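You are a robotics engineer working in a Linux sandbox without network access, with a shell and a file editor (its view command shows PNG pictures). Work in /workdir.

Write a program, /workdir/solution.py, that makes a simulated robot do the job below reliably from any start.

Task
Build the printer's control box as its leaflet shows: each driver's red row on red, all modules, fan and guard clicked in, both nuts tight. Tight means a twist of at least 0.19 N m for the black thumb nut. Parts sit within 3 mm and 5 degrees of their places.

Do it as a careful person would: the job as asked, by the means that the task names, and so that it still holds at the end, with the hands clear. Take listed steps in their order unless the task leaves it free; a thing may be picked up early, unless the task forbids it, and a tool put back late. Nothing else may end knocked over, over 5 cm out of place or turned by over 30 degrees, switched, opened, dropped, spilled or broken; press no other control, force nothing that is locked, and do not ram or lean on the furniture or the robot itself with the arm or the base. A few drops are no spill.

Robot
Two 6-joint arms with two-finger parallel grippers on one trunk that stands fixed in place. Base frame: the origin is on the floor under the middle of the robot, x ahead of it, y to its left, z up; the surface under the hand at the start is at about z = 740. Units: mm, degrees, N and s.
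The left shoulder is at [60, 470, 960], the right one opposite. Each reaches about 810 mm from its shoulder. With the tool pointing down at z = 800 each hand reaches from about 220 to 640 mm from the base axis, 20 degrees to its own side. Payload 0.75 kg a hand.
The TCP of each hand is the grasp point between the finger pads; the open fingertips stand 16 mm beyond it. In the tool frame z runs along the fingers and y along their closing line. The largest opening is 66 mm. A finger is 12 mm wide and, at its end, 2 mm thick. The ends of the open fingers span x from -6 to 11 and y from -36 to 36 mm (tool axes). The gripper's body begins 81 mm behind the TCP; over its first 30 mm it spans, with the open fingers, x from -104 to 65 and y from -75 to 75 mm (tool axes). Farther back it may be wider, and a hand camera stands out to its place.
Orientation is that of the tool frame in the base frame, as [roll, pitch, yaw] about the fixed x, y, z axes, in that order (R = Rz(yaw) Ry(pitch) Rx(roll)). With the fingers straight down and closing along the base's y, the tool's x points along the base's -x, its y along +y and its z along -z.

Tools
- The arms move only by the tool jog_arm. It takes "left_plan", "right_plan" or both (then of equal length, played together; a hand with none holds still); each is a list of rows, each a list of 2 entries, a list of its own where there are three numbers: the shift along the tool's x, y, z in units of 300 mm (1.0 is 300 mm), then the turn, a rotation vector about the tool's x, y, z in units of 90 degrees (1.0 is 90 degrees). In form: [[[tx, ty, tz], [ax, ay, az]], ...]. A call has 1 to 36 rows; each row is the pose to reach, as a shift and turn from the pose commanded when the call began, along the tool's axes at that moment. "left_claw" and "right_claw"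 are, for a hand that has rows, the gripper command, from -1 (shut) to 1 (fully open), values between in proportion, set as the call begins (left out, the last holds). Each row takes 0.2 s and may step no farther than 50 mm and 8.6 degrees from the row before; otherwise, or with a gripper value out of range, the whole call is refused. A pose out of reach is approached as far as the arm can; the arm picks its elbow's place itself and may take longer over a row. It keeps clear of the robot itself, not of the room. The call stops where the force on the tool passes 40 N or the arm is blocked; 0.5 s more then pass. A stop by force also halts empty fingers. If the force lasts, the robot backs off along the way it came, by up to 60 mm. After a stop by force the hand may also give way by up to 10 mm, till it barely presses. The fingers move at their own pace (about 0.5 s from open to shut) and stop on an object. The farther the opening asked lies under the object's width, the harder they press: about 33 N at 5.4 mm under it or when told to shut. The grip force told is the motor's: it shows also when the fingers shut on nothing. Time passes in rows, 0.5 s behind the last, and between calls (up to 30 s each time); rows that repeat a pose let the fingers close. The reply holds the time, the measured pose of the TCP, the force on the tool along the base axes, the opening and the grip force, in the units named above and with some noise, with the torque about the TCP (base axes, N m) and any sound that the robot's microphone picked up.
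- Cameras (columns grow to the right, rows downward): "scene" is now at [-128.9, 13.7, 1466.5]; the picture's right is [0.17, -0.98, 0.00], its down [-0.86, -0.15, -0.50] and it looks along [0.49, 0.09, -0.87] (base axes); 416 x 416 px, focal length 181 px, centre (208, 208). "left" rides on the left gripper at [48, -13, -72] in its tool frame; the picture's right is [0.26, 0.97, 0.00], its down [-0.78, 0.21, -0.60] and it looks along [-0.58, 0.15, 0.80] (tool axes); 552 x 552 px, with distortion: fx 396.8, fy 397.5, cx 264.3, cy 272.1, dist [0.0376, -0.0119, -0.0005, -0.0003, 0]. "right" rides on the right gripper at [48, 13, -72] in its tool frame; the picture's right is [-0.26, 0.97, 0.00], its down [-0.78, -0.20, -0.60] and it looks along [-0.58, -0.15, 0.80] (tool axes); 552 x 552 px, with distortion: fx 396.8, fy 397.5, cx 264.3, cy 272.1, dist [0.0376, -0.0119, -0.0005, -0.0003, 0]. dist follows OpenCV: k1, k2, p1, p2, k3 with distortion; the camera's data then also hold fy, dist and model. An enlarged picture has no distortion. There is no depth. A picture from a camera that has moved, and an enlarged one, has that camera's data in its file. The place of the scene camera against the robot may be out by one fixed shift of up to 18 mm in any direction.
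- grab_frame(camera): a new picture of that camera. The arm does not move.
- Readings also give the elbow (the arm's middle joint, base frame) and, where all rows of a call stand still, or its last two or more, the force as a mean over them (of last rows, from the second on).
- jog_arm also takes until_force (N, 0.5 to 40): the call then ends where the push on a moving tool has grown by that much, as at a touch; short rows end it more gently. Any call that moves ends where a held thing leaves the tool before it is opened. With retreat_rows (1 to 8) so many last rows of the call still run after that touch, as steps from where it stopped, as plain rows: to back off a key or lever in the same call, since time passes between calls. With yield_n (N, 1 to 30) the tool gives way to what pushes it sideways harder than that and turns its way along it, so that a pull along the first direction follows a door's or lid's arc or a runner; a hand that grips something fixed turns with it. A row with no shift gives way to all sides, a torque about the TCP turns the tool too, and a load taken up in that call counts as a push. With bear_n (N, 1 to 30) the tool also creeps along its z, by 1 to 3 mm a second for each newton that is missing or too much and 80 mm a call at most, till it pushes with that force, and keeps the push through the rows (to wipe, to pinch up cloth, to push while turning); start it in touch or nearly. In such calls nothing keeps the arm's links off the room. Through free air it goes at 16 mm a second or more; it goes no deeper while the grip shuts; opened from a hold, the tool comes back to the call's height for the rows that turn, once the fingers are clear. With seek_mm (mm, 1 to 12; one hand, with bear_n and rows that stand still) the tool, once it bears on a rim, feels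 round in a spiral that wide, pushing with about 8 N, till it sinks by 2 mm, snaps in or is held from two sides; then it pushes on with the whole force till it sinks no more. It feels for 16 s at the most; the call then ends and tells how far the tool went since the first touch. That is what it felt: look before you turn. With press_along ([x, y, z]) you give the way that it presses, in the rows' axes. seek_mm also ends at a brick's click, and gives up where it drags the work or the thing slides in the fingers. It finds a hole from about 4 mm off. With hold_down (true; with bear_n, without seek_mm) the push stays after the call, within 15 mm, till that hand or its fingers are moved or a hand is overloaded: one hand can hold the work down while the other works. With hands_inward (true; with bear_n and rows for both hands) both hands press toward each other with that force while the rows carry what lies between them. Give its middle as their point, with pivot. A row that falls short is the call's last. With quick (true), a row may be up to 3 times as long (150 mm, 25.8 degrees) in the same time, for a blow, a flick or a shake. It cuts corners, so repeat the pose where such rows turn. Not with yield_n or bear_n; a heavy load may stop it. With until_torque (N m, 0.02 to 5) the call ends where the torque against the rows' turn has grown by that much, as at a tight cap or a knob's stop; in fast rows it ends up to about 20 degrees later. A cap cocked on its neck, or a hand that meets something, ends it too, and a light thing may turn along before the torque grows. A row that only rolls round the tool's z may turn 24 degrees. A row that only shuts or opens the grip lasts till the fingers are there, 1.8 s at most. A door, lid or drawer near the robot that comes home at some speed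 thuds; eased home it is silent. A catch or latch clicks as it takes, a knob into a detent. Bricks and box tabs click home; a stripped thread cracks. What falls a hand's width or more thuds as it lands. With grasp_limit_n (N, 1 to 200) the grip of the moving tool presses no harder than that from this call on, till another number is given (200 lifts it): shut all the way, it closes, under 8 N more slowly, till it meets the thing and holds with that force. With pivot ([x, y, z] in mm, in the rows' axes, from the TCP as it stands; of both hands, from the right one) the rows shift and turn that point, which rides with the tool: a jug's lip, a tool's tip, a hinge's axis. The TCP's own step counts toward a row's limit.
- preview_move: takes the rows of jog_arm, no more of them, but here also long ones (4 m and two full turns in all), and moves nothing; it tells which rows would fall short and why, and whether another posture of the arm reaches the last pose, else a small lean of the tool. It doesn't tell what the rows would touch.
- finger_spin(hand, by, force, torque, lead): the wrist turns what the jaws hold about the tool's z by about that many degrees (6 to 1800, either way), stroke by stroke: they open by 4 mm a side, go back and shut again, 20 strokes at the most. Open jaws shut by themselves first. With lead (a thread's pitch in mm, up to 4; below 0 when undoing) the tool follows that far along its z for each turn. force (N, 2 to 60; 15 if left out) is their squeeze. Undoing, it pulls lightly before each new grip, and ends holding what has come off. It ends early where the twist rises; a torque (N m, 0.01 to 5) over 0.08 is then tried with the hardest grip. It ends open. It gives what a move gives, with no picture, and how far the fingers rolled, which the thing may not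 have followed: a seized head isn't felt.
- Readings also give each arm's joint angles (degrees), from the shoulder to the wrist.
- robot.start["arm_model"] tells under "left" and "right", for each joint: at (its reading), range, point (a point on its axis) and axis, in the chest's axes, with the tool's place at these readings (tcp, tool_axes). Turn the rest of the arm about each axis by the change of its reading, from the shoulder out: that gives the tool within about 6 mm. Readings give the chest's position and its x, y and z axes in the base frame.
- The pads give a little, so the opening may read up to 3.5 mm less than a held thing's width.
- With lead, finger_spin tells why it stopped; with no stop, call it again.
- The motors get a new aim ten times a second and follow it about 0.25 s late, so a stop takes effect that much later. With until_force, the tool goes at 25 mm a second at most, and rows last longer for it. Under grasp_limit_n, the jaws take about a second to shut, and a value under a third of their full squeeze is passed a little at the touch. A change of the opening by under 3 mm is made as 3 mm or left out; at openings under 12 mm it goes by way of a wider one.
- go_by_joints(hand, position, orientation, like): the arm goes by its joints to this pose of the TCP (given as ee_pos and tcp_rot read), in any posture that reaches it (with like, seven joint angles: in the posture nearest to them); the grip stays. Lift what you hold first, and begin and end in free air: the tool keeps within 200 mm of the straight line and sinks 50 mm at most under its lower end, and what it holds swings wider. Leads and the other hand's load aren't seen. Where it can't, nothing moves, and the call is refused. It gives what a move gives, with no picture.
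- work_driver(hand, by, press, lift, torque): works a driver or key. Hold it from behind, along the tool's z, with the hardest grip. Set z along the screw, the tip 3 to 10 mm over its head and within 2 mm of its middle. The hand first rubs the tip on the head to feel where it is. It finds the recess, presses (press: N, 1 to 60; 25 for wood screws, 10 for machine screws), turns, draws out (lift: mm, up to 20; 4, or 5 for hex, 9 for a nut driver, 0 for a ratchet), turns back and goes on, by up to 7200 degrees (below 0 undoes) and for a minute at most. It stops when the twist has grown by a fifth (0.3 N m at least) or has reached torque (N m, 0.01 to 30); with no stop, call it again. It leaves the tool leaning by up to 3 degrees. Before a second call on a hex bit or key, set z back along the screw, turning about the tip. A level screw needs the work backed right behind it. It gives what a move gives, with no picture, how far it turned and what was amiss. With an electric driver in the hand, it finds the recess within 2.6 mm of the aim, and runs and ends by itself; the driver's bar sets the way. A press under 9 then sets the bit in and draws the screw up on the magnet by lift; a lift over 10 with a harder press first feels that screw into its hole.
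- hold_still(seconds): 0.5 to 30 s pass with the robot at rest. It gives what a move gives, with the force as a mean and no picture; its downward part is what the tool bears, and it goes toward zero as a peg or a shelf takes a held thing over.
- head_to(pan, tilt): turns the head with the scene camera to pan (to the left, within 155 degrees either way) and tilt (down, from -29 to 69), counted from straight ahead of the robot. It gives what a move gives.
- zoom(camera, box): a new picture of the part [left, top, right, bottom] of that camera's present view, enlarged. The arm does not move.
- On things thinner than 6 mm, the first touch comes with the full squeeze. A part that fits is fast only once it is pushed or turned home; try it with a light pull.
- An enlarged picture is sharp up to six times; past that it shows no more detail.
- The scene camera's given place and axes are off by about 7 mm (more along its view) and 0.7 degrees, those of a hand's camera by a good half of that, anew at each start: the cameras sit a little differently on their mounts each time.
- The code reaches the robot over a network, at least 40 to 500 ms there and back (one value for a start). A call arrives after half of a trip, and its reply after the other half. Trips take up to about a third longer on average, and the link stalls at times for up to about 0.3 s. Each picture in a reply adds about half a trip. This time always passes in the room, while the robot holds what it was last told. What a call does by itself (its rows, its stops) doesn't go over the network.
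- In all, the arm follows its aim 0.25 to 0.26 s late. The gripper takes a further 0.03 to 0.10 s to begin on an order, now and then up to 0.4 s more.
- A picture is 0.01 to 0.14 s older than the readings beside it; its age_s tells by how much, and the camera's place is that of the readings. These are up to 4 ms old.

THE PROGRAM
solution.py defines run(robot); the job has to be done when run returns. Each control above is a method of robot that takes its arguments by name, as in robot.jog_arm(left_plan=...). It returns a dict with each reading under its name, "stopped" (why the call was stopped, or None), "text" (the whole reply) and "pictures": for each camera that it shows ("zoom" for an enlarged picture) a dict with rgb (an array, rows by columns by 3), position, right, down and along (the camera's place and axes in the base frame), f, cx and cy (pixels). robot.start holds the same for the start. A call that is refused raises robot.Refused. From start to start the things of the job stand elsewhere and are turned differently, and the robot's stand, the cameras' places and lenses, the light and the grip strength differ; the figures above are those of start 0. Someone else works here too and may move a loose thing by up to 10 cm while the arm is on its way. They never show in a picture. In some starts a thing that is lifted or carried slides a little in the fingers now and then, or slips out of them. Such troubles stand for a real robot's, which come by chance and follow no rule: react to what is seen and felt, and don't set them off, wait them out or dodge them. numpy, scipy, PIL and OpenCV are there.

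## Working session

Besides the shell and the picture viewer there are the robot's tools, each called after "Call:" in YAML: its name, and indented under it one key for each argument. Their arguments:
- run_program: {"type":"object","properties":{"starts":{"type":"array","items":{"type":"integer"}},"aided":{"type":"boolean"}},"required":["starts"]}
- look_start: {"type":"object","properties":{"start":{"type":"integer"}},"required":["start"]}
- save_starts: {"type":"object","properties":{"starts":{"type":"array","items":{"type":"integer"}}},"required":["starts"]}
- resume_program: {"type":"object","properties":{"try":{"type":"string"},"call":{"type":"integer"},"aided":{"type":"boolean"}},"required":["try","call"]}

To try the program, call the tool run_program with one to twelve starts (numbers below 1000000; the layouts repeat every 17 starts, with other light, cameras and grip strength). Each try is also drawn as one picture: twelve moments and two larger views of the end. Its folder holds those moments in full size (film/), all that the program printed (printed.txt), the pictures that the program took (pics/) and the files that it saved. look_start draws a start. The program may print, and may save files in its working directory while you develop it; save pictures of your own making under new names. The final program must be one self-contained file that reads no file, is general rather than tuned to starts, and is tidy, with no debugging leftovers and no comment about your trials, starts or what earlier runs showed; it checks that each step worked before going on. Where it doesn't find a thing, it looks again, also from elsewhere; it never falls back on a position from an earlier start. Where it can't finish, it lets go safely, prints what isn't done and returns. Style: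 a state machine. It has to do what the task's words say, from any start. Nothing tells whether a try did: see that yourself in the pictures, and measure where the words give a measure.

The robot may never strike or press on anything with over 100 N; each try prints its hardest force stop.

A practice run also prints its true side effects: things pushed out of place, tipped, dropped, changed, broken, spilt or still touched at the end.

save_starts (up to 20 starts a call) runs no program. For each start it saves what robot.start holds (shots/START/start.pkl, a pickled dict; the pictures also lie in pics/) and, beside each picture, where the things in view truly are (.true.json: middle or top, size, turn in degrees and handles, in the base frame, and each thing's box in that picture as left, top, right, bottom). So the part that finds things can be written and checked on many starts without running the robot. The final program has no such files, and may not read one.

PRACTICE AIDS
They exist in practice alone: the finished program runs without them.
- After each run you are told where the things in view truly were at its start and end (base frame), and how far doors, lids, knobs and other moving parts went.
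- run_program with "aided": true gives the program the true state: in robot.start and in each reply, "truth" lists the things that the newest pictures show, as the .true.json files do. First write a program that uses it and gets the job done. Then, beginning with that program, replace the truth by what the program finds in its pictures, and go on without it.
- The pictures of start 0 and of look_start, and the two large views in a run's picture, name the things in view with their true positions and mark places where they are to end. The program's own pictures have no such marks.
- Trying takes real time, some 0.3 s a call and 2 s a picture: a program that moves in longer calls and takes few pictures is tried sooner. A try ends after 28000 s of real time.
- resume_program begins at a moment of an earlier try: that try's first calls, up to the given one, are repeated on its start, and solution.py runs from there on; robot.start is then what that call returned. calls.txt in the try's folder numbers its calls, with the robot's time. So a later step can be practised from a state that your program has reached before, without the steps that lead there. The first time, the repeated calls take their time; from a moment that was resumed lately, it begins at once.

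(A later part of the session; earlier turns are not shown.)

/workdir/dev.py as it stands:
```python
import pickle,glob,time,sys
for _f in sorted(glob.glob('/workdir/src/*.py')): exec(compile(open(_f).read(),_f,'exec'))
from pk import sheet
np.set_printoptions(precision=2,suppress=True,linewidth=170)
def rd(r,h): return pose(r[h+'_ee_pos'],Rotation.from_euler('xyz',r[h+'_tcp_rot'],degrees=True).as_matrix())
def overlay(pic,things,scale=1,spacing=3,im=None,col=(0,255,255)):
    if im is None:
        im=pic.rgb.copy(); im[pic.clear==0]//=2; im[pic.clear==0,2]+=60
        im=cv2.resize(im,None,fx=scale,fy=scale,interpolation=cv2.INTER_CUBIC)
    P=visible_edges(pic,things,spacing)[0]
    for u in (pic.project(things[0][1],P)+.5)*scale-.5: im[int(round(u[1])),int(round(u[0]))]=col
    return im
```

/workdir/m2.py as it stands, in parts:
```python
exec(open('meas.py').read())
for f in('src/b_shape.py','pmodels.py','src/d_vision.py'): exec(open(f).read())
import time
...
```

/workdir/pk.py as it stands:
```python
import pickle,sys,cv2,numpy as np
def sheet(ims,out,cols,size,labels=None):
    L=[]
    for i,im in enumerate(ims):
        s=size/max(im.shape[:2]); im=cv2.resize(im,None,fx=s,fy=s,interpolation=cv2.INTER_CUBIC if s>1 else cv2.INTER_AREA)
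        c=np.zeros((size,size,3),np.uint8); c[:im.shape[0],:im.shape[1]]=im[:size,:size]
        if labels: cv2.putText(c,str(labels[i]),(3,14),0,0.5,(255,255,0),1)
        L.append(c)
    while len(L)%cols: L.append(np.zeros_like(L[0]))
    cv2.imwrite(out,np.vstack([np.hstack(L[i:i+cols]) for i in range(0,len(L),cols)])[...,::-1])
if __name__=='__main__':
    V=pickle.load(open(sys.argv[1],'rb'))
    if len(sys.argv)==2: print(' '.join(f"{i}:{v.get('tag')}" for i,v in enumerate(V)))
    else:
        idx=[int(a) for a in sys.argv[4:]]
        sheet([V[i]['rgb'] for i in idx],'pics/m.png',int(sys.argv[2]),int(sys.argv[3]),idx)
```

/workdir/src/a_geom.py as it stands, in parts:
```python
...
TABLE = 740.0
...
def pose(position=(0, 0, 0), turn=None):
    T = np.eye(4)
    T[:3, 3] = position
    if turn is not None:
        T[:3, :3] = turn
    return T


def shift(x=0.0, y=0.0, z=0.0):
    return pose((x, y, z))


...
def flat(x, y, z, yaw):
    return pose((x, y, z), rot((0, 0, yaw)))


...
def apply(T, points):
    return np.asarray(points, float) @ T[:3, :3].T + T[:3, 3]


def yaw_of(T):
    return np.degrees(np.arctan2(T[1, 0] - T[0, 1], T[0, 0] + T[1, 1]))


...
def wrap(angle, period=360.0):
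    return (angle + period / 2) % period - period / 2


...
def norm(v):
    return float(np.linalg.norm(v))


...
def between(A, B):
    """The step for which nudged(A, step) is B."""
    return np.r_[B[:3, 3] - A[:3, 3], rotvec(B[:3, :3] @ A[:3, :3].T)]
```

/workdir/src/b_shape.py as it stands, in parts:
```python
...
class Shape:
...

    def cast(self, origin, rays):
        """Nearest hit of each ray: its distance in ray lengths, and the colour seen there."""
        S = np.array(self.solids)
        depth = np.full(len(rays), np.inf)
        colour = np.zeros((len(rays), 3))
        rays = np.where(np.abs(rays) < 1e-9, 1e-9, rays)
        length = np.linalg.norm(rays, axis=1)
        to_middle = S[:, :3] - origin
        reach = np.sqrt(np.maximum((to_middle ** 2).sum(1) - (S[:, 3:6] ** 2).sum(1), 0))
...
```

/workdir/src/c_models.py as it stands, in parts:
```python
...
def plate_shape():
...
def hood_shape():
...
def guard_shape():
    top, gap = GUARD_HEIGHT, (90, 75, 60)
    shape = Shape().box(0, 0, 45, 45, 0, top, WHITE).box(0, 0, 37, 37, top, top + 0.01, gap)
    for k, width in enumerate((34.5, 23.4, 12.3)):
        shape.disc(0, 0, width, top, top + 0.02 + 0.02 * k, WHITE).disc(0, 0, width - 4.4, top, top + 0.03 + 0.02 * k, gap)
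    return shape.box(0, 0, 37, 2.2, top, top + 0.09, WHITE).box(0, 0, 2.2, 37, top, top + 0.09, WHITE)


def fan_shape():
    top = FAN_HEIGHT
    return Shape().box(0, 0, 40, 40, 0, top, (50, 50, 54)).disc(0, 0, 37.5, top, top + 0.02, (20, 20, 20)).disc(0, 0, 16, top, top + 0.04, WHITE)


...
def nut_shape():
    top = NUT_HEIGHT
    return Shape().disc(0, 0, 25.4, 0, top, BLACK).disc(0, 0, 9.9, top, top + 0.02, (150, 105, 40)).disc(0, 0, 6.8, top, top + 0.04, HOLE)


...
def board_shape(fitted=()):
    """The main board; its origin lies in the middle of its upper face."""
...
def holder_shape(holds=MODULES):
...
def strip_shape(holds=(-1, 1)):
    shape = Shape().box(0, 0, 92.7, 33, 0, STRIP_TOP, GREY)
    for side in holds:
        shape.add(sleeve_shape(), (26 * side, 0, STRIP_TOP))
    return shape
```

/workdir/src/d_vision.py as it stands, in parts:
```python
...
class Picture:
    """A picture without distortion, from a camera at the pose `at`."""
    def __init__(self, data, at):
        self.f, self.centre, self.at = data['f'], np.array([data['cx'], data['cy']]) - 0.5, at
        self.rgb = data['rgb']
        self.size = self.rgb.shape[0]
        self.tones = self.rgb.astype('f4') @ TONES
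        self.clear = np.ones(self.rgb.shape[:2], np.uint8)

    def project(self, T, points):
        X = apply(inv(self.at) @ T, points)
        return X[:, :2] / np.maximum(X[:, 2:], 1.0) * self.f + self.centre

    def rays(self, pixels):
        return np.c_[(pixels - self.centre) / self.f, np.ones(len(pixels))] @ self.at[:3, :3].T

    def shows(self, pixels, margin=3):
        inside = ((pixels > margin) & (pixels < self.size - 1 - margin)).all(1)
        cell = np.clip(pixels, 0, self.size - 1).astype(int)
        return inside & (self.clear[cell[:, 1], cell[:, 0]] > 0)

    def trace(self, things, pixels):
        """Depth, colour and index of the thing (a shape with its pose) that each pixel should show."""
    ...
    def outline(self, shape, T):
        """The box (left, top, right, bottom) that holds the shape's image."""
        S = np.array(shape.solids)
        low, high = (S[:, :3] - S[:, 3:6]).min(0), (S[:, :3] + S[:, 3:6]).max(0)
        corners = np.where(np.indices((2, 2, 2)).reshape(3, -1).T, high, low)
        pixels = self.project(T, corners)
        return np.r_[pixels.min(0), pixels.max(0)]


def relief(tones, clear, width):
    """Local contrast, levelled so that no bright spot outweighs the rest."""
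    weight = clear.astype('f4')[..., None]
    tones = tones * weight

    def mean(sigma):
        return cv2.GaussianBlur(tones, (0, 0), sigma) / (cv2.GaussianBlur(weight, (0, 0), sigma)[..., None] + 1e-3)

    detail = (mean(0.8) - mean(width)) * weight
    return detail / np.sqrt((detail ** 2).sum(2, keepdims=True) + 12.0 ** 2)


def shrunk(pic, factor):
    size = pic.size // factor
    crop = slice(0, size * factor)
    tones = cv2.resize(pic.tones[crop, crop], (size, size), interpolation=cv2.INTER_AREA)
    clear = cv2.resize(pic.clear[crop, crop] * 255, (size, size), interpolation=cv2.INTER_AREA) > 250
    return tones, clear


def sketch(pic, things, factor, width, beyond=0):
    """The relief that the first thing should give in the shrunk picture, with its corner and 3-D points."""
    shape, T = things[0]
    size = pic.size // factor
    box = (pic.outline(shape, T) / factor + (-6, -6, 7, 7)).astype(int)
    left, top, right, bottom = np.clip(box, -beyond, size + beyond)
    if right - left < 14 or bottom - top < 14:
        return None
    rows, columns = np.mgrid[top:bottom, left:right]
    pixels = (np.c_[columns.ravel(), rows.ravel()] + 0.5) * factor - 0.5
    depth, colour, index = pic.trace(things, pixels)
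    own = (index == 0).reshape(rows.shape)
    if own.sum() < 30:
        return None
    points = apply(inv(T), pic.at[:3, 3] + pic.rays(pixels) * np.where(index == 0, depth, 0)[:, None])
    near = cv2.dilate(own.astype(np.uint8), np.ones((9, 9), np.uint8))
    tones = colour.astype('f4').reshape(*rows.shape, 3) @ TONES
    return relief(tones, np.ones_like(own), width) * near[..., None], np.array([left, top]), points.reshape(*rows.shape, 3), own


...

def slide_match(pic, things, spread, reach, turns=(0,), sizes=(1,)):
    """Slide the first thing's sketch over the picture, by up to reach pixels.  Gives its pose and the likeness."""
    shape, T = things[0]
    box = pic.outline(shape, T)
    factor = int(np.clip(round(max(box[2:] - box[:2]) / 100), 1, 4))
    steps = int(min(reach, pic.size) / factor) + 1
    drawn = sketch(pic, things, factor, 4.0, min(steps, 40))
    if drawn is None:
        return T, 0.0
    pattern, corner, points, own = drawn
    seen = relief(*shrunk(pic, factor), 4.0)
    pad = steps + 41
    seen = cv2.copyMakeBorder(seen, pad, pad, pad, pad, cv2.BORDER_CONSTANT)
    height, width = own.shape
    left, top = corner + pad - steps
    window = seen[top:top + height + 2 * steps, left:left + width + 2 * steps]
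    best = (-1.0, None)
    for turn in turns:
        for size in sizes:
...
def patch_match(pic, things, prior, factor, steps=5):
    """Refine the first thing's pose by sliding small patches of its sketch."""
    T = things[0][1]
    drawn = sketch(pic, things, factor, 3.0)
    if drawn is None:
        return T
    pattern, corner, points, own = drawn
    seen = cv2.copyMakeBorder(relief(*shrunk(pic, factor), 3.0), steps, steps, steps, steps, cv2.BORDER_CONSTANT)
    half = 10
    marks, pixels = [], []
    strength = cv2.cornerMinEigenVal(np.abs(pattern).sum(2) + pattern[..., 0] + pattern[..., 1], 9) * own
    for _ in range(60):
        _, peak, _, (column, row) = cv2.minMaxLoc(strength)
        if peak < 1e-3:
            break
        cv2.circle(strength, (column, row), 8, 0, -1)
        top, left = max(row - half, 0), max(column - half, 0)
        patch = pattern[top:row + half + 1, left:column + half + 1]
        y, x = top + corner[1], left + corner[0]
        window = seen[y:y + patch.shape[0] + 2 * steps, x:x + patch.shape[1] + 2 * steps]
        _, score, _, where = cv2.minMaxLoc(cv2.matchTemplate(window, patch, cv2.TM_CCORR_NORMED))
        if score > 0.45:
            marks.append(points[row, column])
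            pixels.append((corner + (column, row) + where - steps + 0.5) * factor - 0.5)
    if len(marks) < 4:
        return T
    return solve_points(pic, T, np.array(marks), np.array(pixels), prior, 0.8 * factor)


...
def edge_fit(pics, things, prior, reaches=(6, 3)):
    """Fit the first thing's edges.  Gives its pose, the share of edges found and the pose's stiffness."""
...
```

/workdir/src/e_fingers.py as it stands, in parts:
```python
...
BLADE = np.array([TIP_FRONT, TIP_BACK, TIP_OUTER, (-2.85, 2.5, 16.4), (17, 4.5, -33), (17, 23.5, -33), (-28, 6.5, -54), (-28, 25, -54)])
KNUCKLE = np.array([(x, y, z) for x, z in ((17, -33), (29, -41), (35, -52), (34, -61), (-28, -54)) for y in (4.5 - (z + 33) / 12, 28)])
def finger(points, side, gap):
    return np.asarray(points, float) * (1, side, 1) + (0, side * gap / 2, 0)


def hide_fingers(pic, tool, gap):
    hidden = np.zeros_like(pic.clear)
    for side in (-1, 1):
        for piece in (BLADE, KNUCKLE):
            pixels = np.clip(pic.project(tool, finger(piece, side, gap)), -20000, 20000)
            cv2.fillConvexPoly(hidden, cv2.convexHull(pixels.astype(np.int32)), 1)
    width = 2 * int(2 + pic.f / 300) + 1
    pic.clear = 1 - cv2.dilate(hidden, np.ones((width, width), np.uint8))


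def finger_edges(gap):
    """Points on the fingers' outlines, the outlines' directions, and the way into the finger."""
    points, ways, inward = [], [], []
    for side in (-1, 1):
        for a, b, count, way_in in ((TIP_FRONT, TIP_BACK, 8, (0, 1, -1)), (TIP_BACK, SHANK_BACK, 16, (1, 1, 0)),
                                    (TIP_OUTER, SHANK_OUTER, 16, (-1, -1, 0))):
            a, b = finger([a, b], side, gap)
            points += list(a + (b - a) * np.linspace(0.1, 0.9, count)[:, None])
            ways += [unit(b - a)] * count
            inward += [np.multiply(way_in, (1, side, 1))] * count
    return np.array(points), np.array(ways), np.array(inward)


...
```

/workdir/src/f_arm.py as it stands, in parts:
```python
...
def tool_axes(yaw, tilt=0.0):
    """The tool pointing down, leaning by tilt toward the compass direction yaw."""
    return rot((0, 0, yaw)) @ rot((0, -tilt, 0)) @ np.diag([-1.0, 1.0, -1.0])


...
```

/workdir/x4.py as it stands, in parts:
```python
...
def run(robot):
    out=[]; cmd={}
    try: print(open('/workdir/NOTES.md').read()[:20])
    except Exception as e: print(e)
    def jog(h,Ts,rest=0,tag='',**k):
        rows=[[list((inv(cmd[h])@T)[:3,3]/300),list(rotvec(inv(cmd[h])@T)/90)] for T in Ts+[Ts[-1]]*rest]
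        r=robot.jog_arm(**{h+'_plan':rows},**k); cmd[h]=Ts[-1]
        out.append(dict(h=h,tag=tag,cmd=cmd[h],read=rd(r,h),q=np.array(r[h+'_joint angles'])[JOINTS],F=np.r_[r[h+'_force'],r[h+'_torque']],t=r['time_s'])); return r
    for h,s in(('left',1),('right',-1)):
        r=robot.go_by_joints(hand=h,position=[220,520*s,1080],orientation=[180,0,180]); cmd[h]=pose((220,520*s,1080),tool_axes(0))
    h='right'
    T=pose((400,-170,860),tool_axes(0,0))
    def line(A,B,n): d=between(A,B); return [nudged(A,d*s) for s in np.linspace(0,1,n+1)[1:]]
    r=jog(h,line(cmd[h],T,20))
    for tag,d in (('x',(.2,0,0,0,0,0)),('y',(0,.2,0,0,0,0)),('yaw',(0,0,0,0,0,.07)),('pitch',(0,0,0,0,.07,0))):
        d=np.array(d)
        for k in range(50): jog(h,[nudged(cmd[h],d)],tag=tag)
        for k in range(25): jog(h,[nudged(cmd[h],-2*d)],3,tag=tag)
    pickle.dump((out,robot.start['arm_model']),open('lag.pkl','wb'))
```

View /workdir/pics/m.png

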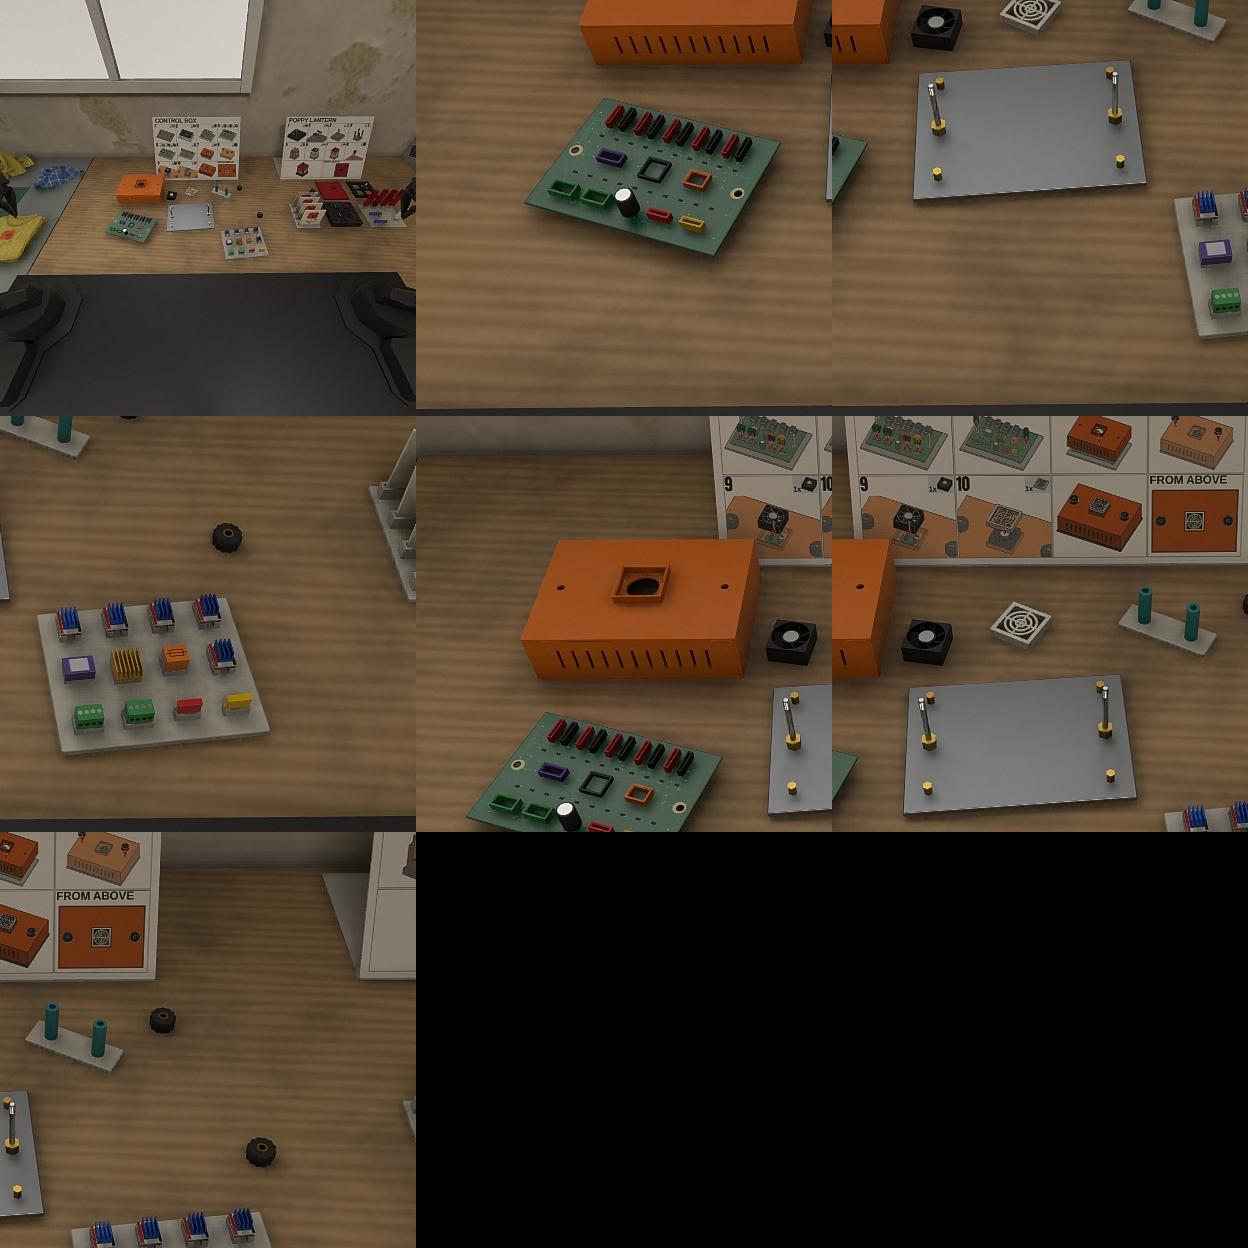

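```bash
cd /workdir && python - <<'EOF'
import re
s=open('src/d_vision.py').read()
s=s.replace("""        self.clear = np.ones(self.rgb.shape[:2], np.uint8)
""","""        self.clear = np.ones(self.rgb.shape[:2], np.uint8)
        self.reliefs = {}
""")
s=s.replace("""def relief(tones, clear, width):""","""    def hide(self, T, points, margin):
        \"\"\"Leave out the convex patch that the points span, and margin pixels round it.\"\"\"
        hull = cv2.convexHull(np.clip(self.project(T, points), -20000, 20000).astype(np.int32))
        cv2.fillConvexPoly(self.clear, hull, 0)
        cv2.polylines(self.clear, [hull], True, 0, 2 * int(margin) + 1)
        self.reliefs = {}

    def relief(self, factor, width):
        if (factor, width) not in self.reliefs:
            size = self.size // factor
            crop = slice(0, size * factor)
            tones = cv2.resize(self.tones[crop, crop], (size, size), interpolation=cv2.INTER_AREA)
            clear = cv2.resize(self.clear[crop, crop] * 255, (size, size), interpolation=cv2.INTER_AREA) > 250
            self.reliefs[factor, width] = relief(tones, clear, width)
        return self.reliefs[factor, width]


def relief(tones, clear, width):""").replace("pixels.max(0)]\n\n\n    def hide","pixels.max(0)]\n\n    def hide")
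a=s.index("def shrunk(");b=s.index("def sketch(")
s=s[:a]+s[b:]
s=s.replace("relief(*shrunk(pic, factor), 4.0)","pic.relief(factor, 4.0)").replace("relief(*shrunk(pic, factor), 3.0)","pic.relief(factor, 3.0)")
s=s.replace("""        S = np.array(shape.solids)
        low, high = (S[:, :3] - S[:, 3:6]).min(0), (S[:, :3] + S[:, 3:6]).max(0)
        corners = np.where(np.indices((2, 2, 2)).reshape(3, -1).T, high, low)
        pixels = self.project(T, corners)
""","""        pixels = self.project(T, shape.corners())
""")
s=s.replace("def slide_match(pic, things, spread, reach, turns=(0,), sizes=(1,)):","def slide_match(pic, things, spread, reach, turns=(0,), sizes=(1,), detail=100):").replace("max(box[2:] - box[:2]) / 100), 1, 4)","max(box[2:] - box[:2]) / detail), 1, 4)")
open('src/d_vision.py','w').write(s)
s=open('src/b_shape.py').read()
s=s.replace("""    def cast(self""","""    def corners(self):
        \"\"\"The corners of the box round the shape.\"\"\"
        S = np.array(self.solids)
        low, high = (S[:, :3] - S[:, 3:6]).min(0), (S[:, :3] + S[:, 3:6]).max(0)
        return np.where(np.indices((2, 2, 2)).reshape(3, -1).T, high, low)

    def cast(self""")
open('src/b_shape.py','w').write(s)
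s=open('src/e_fingers.py').read()
a=s.index("def hide_fingers(");b=s.index("def finger_edges(")
s=s[:a]+'''def hide_fingers(pic, tool, gap):
    for side in (-1, 1):
        for piece in (BLADE, KNUCKLE):
            pic.hide(tool, finger(piece, side, gap), 2 + pic.f / 300)


'''+s[b:]
open('src/e_fingers.py','w').write(s)
EOF
cat > src/g_survey.py <<'EOF'


# ---------------------------------------------------------------- the table as the head camera sees it

NEAR, FAR, RIGHT, LEFT = 190.0, 730.0, -350.0, 480.0


def camera_pose(data):
    axes = np.column_stack([data['right'], data['down'], data['along']])
    return pose(data['position'], Rotation.from_matrix(axes).as_matrix())


def top_view(pics):
    """The pictures of one camera as a single one that looks straight down, with a pixel for each mm of table."""
    x, y, z = pics[0].at[:3, 3]
    size = 960
    data = {'f': z - TABLE, 'cx': LEFT + 60 - y, 'cy': FAR + 190 - x, 'rgb': np.zeros((size, size, 3), np.uint8)}
    at = pose((x, y, z), [[0, -1, 0], [-1, 0, 0], [0, 0, -1]])
    rows, columns = np.mgrid[:size, :size]
    ground = at[:3, 3] + data['f'] * Picture(data, at).rays(np.c_[columns.ravel(), rows.ravel()])
    total, count = np.zeros((size, size, 3), 'f4'), np.zeros((size, size, 1), 'f4')
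    for pic in pics:
        where = pic.project(np.eye(4), ground).reshape(size, size, 2).astype('f4')
        weight = np.maximum(np.minimum(where - 1, pic.size - 2 - where).min(2, keepdims=True), 0) ** 2
        total += weight * cv2.remap(pic.rgb, where, None, cv2.INTER_CUBIC)
        count += weight
    view = Picture(dict(data, rgb=(total / (count + 1e-6)).astype(np.uint8)), at)
    view.clear = (count[..., 0] > 0).astype(np.uint8)
    return view


def colour_match(pic, things):
    """How well the hue and the brightness of the first thing agree with the picture, from 0 to 1."""
    box = np.clip(pic.outline(*things[0]), 0, pic.size)
    pixels = np.stack(np.meshgrid(np.linspace(box[0], box[2], 30), np.linspace(box[1], box[3], 30)), 2).reshape(-1, 2)
    pixels = pixels[pic.shows(pixels)]
    _, colour, index = pic.trace(things, pixels)
    if (index == 0).sum() < 10:
        return 0.0
    seen = pic.rgb[pixels[:, 1].round().astype(int), pixels[:, 0].round().astype(int)]
    ratio = np.log(seen[index == 0].mean(0) + 20) - np.log(colour[index == 0].mean(0) + 20)
    return float(np.exp(-0.5 * (((ratio - ratio.mean()) ** 2).sum() / 0.3 ** 2 + (ratio.mean() + 0.25) ** 2 / 0.5 ** 2)))


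def search(view, shape, attitudes):
    """The best place for the shape in the top view, in any of the attitudes (poses over the origin), and its merit."""
    level = (500, 500, 0.1, 0.1, 0.1, 30)
    found = []
    for x in np.linspace(NEAR, FAR, 5)[1::2]:
        for y in np.linspace(RIGHT, LEFT, 7)[1::2]:
            for attitude in attitudes:
                found.append(slide_match(view, [(shape, shift(x, y) @ attitude)], level, 140, detail=40))
    best, tried = (None, 0.0), []
    for T, _ in sorted(found, key=lambda entry: -entry[1]):
        if len(tried) >= 6 or any(norm(between(T, other) / (15, 15, 1, 20, 20, 20)) < 1 for other in tried):
            continue
        tried.append(T)
        T, _ = slide_match(view, [(shape, T)], level, 15, np.arange(-9, 10, 3))
        T, share, _ = edge_fit([view], [(shape, T)], (T, (10, 10, 0.1, 0.1, 0.1, 10)), (4, 2))
        _, likeness = slide_match(view, [(shape, T)], level, 1)
        merit = (share * max(likeness, 0) * colour_match(view, [(shape, T)])) ** (1 / 3)
        DBG.append((T, share, likeness, colour_match(view, [(shape, T)]), merit))
        if merit > best[1]:
            best = (T, merit)
    return best
DBG=[]
EOF
cat > s1.py <<'EOF'
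exec(open('dev.py').read())
K=[('vented hood',hood_shape(),740,range(-135,-44,15)),('main board',board_shape(),755.6,range(-135,-44,15)),('steel base plate',plate_shape(),740,range(-135,-44,15)),
('holder',holder_shape(),740,range(-135,-44,15)),('strip',strip_shape(),740,range(0,180,15)),('cooling fan',fan_shape(),740,range(0,90,15)),('fan guard',guard_shape(),740,range(0,90,15)),('nut',nut_shape(),740,[0]),('nut',nut_shape(),740,[0])]
ims=[]
for s in map(int,sys.argv[1:]):
    f=sorted(glob.glob(f'runs/00[67]_start{s}/survey.pkl'))[-1]; P,TR=pickle.load(open(f,'rb'))
    t0=time.time(); V=top_view([Picture(p,camera_pose(p)) for p in P[1:]]); im=V.rgb.copy(); txt=''
    for n,S,z,yaws in K:
        DBG.clear(); T,m=search(V,S,[flat(0,0,z,a) for a in yaws])
        other=max([d[4] for d in DBG if norm((d[0]-T)[:2,3])>20]+[0]); b=[d for d in DBG if d[4]==m][0]
        txt+=' %s %.2f(%.1f %.1f %.1f)/%.2f'%(n.split()[-1],m,*b[1:4],other)
        overlay(V,[(S,T)],im=im,spacing=2); V.hide(T,S.corners(),1)
    print(s,txt,'%.1fs'%(time.time()-t0)); ims.append(im[120:760,:])
cv2.imwrite('pics/m.png',np.vstack([np.hstack(ims[i:i+2]) for i in range(0,min(4,len(ims))//2*2,2)])[...,::-1])
EOF
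python s1.py 8 0 3 12
```

```text
8  hood 0.69(0.6 0.6 1.0)/0.23 board 0.64(0.6 0.5 0.9)/0.39 plate 0.70(0.6 0.7 0.9)/0.33 holder 0.77(0.7 0.7 1.0)/0.33 strip 0.72(0.6 0.6 1.0)/0.40 fan 0.60(0.8 0.3 0.9)/0.21 guard 0.79(0.9 0.6 1.0)/0.18 nut 0.73(0.7 0.6 0.9)/0.28 nut 0.75(0.7 0.7 0.9)/0.28 8.6s
0  hood 0.63(0.4 0.6 1.0)/0.23 board 0.56(0.5 0.5 0.8)/0.28 plate 0.69(0.5 0.7 1.0)/0.32 holder 0.72(0.5 0.7 1.0)/0.26 strip 0.71(0.6 0.6 1.0)/0.48 fan 0.82(0.8 0.7 1.0)/0.21 guard 0.66(0.8 0.3 1.0)/0.20 nut 0.80(0.8 0.7 0.9)/0.20 nut 0.76(0.7 0.7 0.9)/0.20 8.7s
3  hood 0.68(0.5 0.6 1.0)/0.19 board 0.57(0.5 0.5 0.7)/0.27 plate 0.72(0.5 0.8 1.0)/0.33 holder 0.72(0.6 0.7 1.0)/0.30 strip 0.70(0.6 0.6 1.0)/0.39 fan 0.81(0.8 0.7 0.9)/0.18 guard 0.86(0.8 0.8 1.0)/0.25 nut 0.73(0.7 0.7 0.9)/0.21 nut 0.73(0.7 0.6 0.9)/0.21 8.6s
12  hood 0.74(0.6 0.7 0.9)/0.16 board 0.65(0.7 0.5 0.7)/0.30 plate 0.79(0.6 0.8 1.0)/0.32 holder 0.79(0.7 0.7 1.0)/0.34 strip 0.78(0.7 0.7 1.0)/0.42 fan 0.59(0.8 0.3 1.0)/0.25 guard 0.84(0.9 0.7 1.0)/0.25 nut 0.74(0.7 0.6 1.0)/0.72 nut 0.72(0.7 0.6 0.9)/0.21 7.7s
```

View /workdir/pics/m.png

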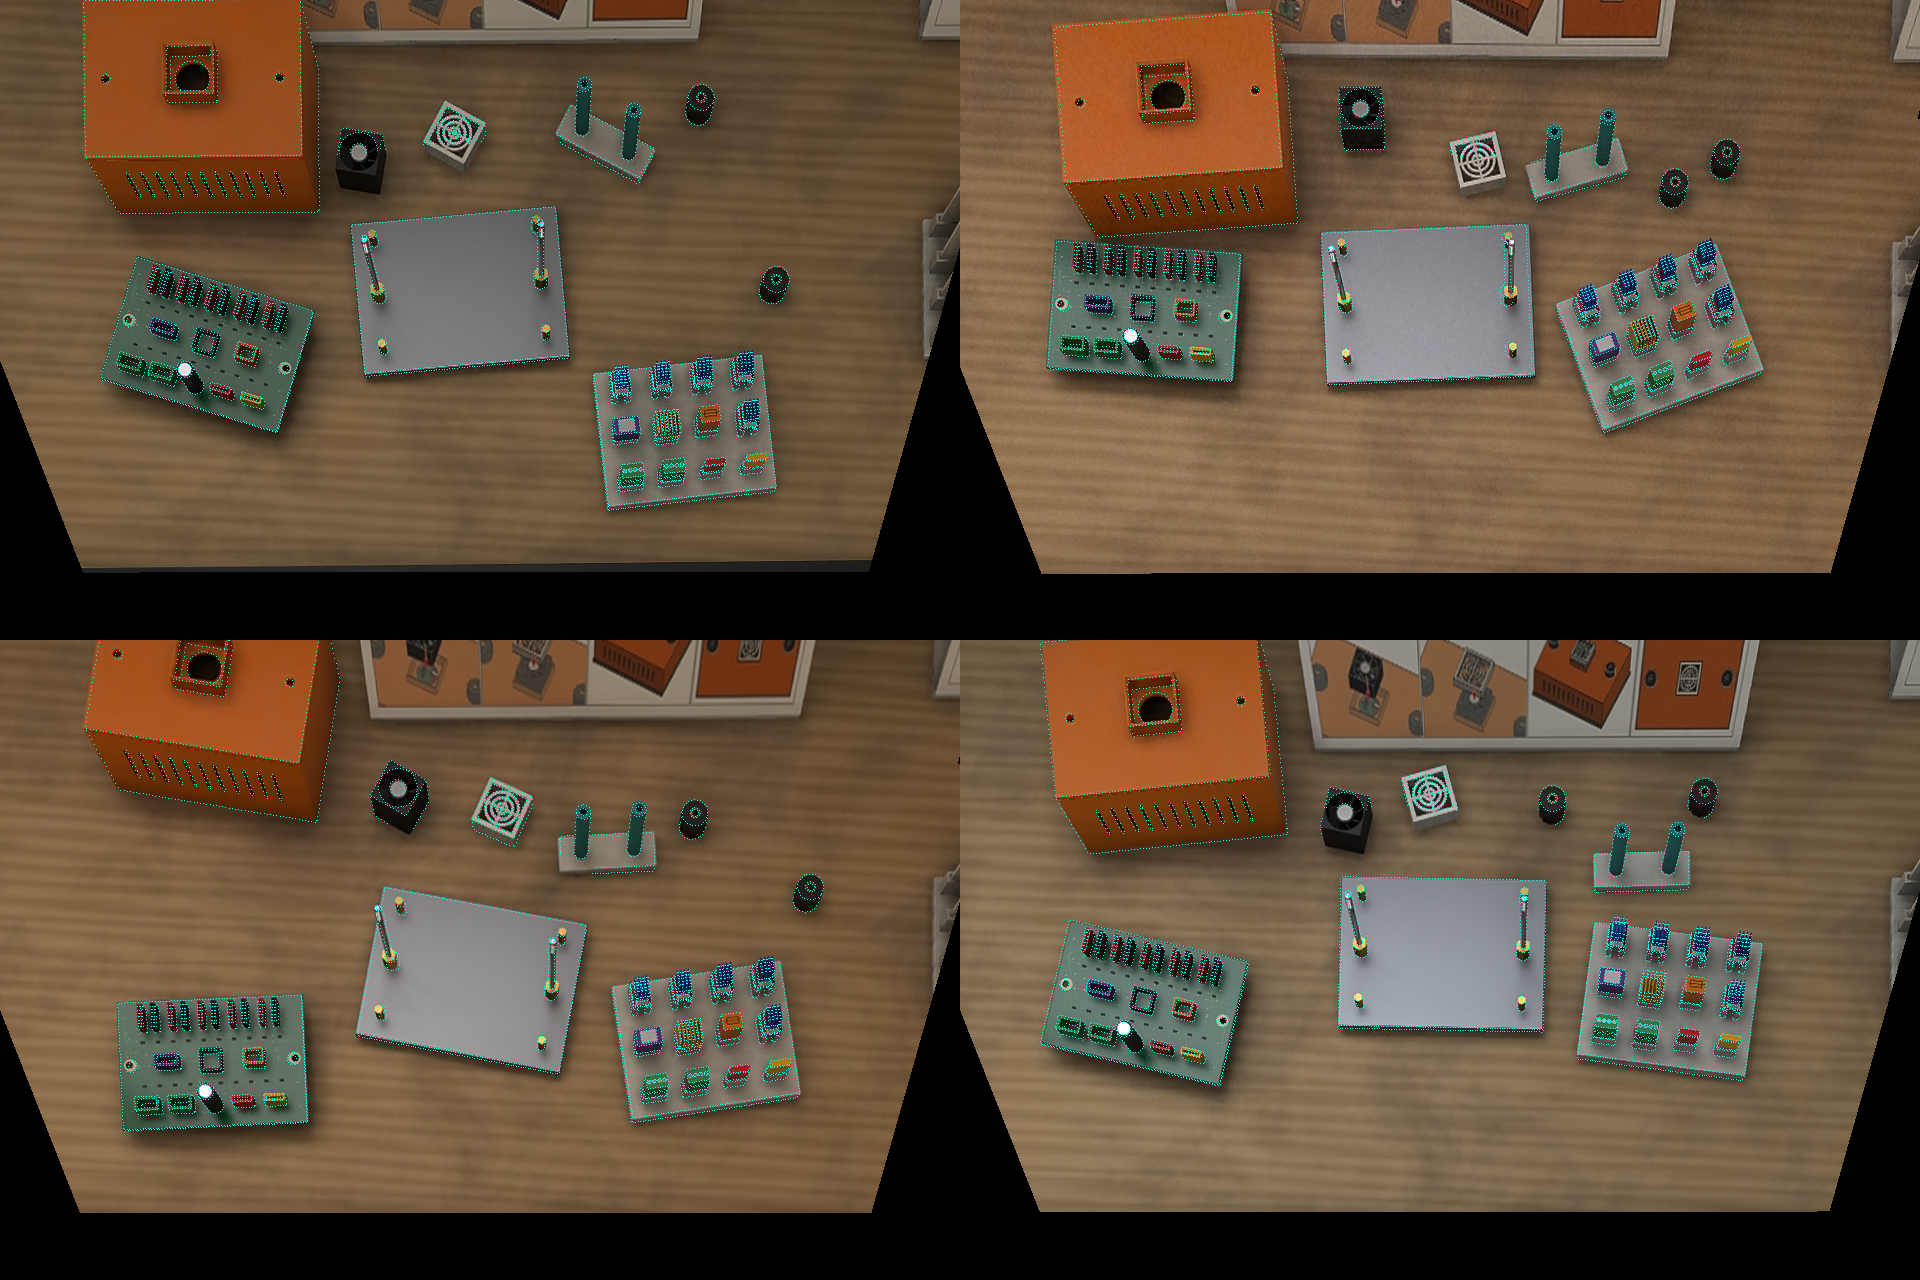

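```bash
cd /workdir && python - <<'EOF'
s=open('src/b_shape.py').read()
a=s.index("    def corners(");b=s.index("    def cast(")
s=s[:a]+'''    def corners(self):
        """The eight corners of the box round each solid."""
        S = np.array(self.solids)
        return S[:, None, :3] + S[:, None, 3:6] * (2 * np.indices((2, 2, 2)).reshape(3, -1).T - 1)

'''+s[b:]
open('src/b_shape.py','w').write(s)
s=open('src/d_vision.py').read()
s=s.replace("self.project(T, shape.corners())","self.project(T, shape.corners().reshape(-1, 3))")
open('src/d_vision.py','w').write(s)
s=open('s1.py').read()
s=s.replace("V.hide(T,S.corners(),1)","[V.hide(T,c,1) for c in S.corners()]; R.setdefault(s,[]).append((n,T))").replace("ims=[]","ims=[];R={}")+"pickle.dump(R,open('found.pkl','wb'))\n"
open('s1.py','w').write(s)
EOF
python s1.py $(seq 0 16) | sed 's/([^)]*)//g'
cat > s2.py <<'EOF'
exec(open('dev.py').read())
R=pickle.load(open('found.pkl','rb'))
def need(P,side,heads,lim=598):
    S=np.array([60,470*side,960.])
    for t in range(0,71):
        for h in heads:
            if norm(P-210*tool_axes(h,t)[:,2]-S)<lim: return t
    return 99
for s,L in R.items():
    out='%2d'%s
    for n,T in L:
        P=T[:3,3]; y=yaw_of(T); az=lambda side,P:np.degrees(np.arctan2(P[1]-470*side,P[0]-60))
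        if n in('cooling fan','fan guard'):
            Q=P+(0,0,12 if n[0]=='c' else 6); H=y+np.arange(4)*90
            out+=' %s L%2d/%2d(%3d) R%2d/%2d'%(n[:4],need(Q,1,H),need(Q,1,[az(1,P)]),wrap(y-az(1,P),90),need(Q,-1,H),need(Q,-1,[az(-1,P)]))
        if n=='vented hood': out+=' hood %2d'%need(P+(0,0,61),1,[y+90])
        if n=='nut': out+=' nut %2d'%need(P+(0,0,8),-1,[az(-1,P)])
        if n=='strip':
            for k in(-26,26): Q=apply(T,(k,0,38)); out+=' sl %2d'%need(Q,-1,[az(-1,Q)])
        if n=='holder': out+=' hold %2d'%need(apply(T,(-60,46,22)),-1,[y+180])
    print(out)
EOF
python s2.py
```

```text
0  hood 0.64/0.22 board 0.56/0.35 plate 0.68/0.34 holder 0.73/0.26 strip 0.70/0.42 fan 0.82/0.21 guard 0.87/0.20 nut 0.80/0.20 nut 0.76/0.20 6.6s
1  hood 0.80/0.21 board 0.59/0.23 plate 0.80/0.38 holder 0.83/0.55 strip 0.80/0.49 fan 0.86/0.19 guard 0.90/0.32 nut 0.80/0.22 nut 0.79/0.22 6.7s
2  hood 0.78/0.24 board 0.52/0.18 plate 0.72/0.34 holder 0.76/0.26 strip 0.74/0.39 fan 0.82/0.22 guard 0.87/0.19 nut 0.72/0.25 nut 0.73/0.25 8.4s
3  hood 0.68/0.19 board 0.58/0.27 plate 0.71/0.32 holder 0.72/0.28 strip 0.69/0.40 fan 0.84/0.17 guard 0.85/0.25 nut 0.73/0.21 nut 0.73/0.21 8.4s
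4  hood 0.67/0.17 board 0.49/0.26 plate 0.71/0.35 holder 0.75/0.25 strip 0.73/0.43 fan 0.87/0.20 guard 0.88/0.26 nut 0.78/0.21 nut 0.78/0.21 11.0s
5  hood 0.79/0.24 board 0.65/0.27 plate 0.80/0.35 holder 0.78/0.37 strip 0.76/0.42 fan 0.82/0.21 guard 0.88/0.13 nut 0.72/0.22 nut 0.72/0.22 10.9s
6  hood 0.64/0.16 board 0.58/0.22 plate 0.66/0.35 holder 0.72/0.32 strip 0.68/0.40 fan 0.86/0.13 guard 0.87/0.25 nut 0.78/0.25 nut 0.76/0.25 8.0s
7  hood 0.73/0.10 board 0.62/0.21 plate 0.77/0.37 holder 0.77/0.36 strip 0.74/0.44 fan 0.86/0.26 guard 0.88/0.27 nut 0.76/0.18 nut 0.74/0.18 9.6s
8  hood 0.69/0.23 board 0.64/0.38 plate 0.70/0.34 holder 0.77/0.35 strip 0.72/0.40 fan 0.81/0.21 guard 0.86/0.18 nut 0.73/0.28 nut 0.75/0.28 7.1s
9  hood 0.78/0.23 board 0.59/0.22 plate 0.77/0.35 holder 0.82/0.49 strip 0.75/0.40 fan 0.79/0.19 guard 0.85/0.20 nut 0.72/0.20 nut 0.70/0.20 6.3s
10  hood 0.78/0.26 board 0.64/0.21 plate 0.76/0.30 holder 0.70/0.23 strip 0.69/0.40 fan 0.83/0.25 guard 0.87/0.20 nut 0.73/0.19 nut 0.71/0.19 10.2s
11  hood 0.52/0.23 board 0.53/0.20 plate 0.59/0.35 holder 0.63/0.23 strip 0.63/0.41 fan 0.78/0.21 guard 0.81/0.19 nut 0.81/0.34 nut 0.79/0.34 8.5s
12  hood 0.74/0.17 board 0.66/0.29 plate 0.79/0.35 holder 0.79/0.34 strip 0.78/0.42 fan 0.82/0.17 guard 0.89/0.25 nut 0.76/0.76 nut 0.76/0.21 6.4s
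13  hood 0.69/0.24 board 0.64/0.23 plate 0.78/0.29 holder 0.74/0.24 strip 0.72/0.37 fan 0.79/0.21 guard 0.86/0.19 nut 0.71/0.18 nut 0.71/0.18 10.9s
14  hood 0.75/0.25 board 0.61/0.22 plate 0.76/0.35 holder 0.82/0.48 strip 0.78/0.43 fan 0.80/0.20 guard 0.88/0.19 nut 0.73/0.14 nut 0.73/0.14 9.8s
15  hood 0.60/0.12 board 0.47/0.20 plate 0.64/0.39 holder 0.69/0.46 strip 0.67/0.42 fan 0.85/0.20 guard 0.83/0.22 nut 0.77/0.22 nut 0.76/0.22 7.0s
16  hood 0.63/0.16 board 0.54/0.22 plate 0.67/0.33 holder 0.67/0.31 strip 0.69/0.39 fan 0.83/0.20 guard 0.84/0.21 nut 0.73/0.27 nut 0.69/0.27 6.4s
 0 hood  3 hold  0 sl 24 sl 29 cool L35/28( 30) R99/99 fan  L99/38(-38) R99/50 nut  7 nut  8
 1 hood 12 hold  0 sl 22 sl 34 cool L15/13( 28) R99/99 fan  L35/24( 39) R99/99 nut  0 nut 15
 2 hood  1 hold  0 sl 31 sl 42 cool L20/17( 29) R99/99 fan  L28/21( 39) R99/68 nut 20 nut  8
 3 hood 19 hold  0 sl 14 sl 22 cool L18/18(  0) R99/99 fan  L34/33( 13) R99/52 nut  0 nut 12
 4 hood  8 hold  0 sl 23 sl 29 cool L23/23(  6) R99/99 fan  L41/27( 40) R99/46 nut  8 nut  2
 5 hood  4 hold  9 sl 26 sl 32 cool L14/14( 11) R99/99 fan  L40/30(-34) R99/54 nut 27 nut  5
 6 hood 16 hold  0 sl 19 sl 30 cool L 5/ 4( 19) R99/99 fan  L29/24( 30) R99/42 nut  0 nut 14
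 7 hood 13 hold  0 sl 28 sl 43 cool L 0/ 0(  9) R99/99 fan  L17/16(-23) R99/99 nut  8 nut 22
 8 hood  7 hold  0 sl 28 sl 44 cool L13/12( 17) R99/99 fan  L34/33(  4) R99/99 nut 30 nut  0
 9 hood  1 hold  0 sl 21 sl 31 cool L35/32( 21) R99/99 fan  L21/17( 31) R99/66 nut  0 nut 22
10 hood  2 hold  0 sl 20 sl 27 cool L25/21(-26) R99/99 fan  L99/40( 38) R99/61 nut  5 nut 37
11 hood  6 hold  0 sl 34 sl 51 cool L33/24( 39) R99/99 fan  L38/38(  3) R99/99 nut 11 nut 12
12 hood  9 hold  0 sl  0 sl  6 cool L11/11( 17) R99/99 fan  L46/30(-39) R99/99 nut 11 nut 32
13 hood  2 hold  0 sl 28 sl 36 cool L25/17( 42) R99/99 fan  L38/35( 18) R99/49 nut 25 nut 10
14 hood  0 hold  0 sl 25 sl 39 cool L21/15(-41) R99/99 fan  L54/34(-38) R99/64 nut  0 nut  0
15 hood  8 hold  0 sl 28 sl 37 cool L21/21(  0) R99/99 fan  L47/37( 28) R99/99 nut  4 nut  9
16 hood  5 hold  0 sl 26 sl 35 cool L16/16(  7) R99/99 fan  L28/24( 28) R99/47 nut  8 nut  5
```

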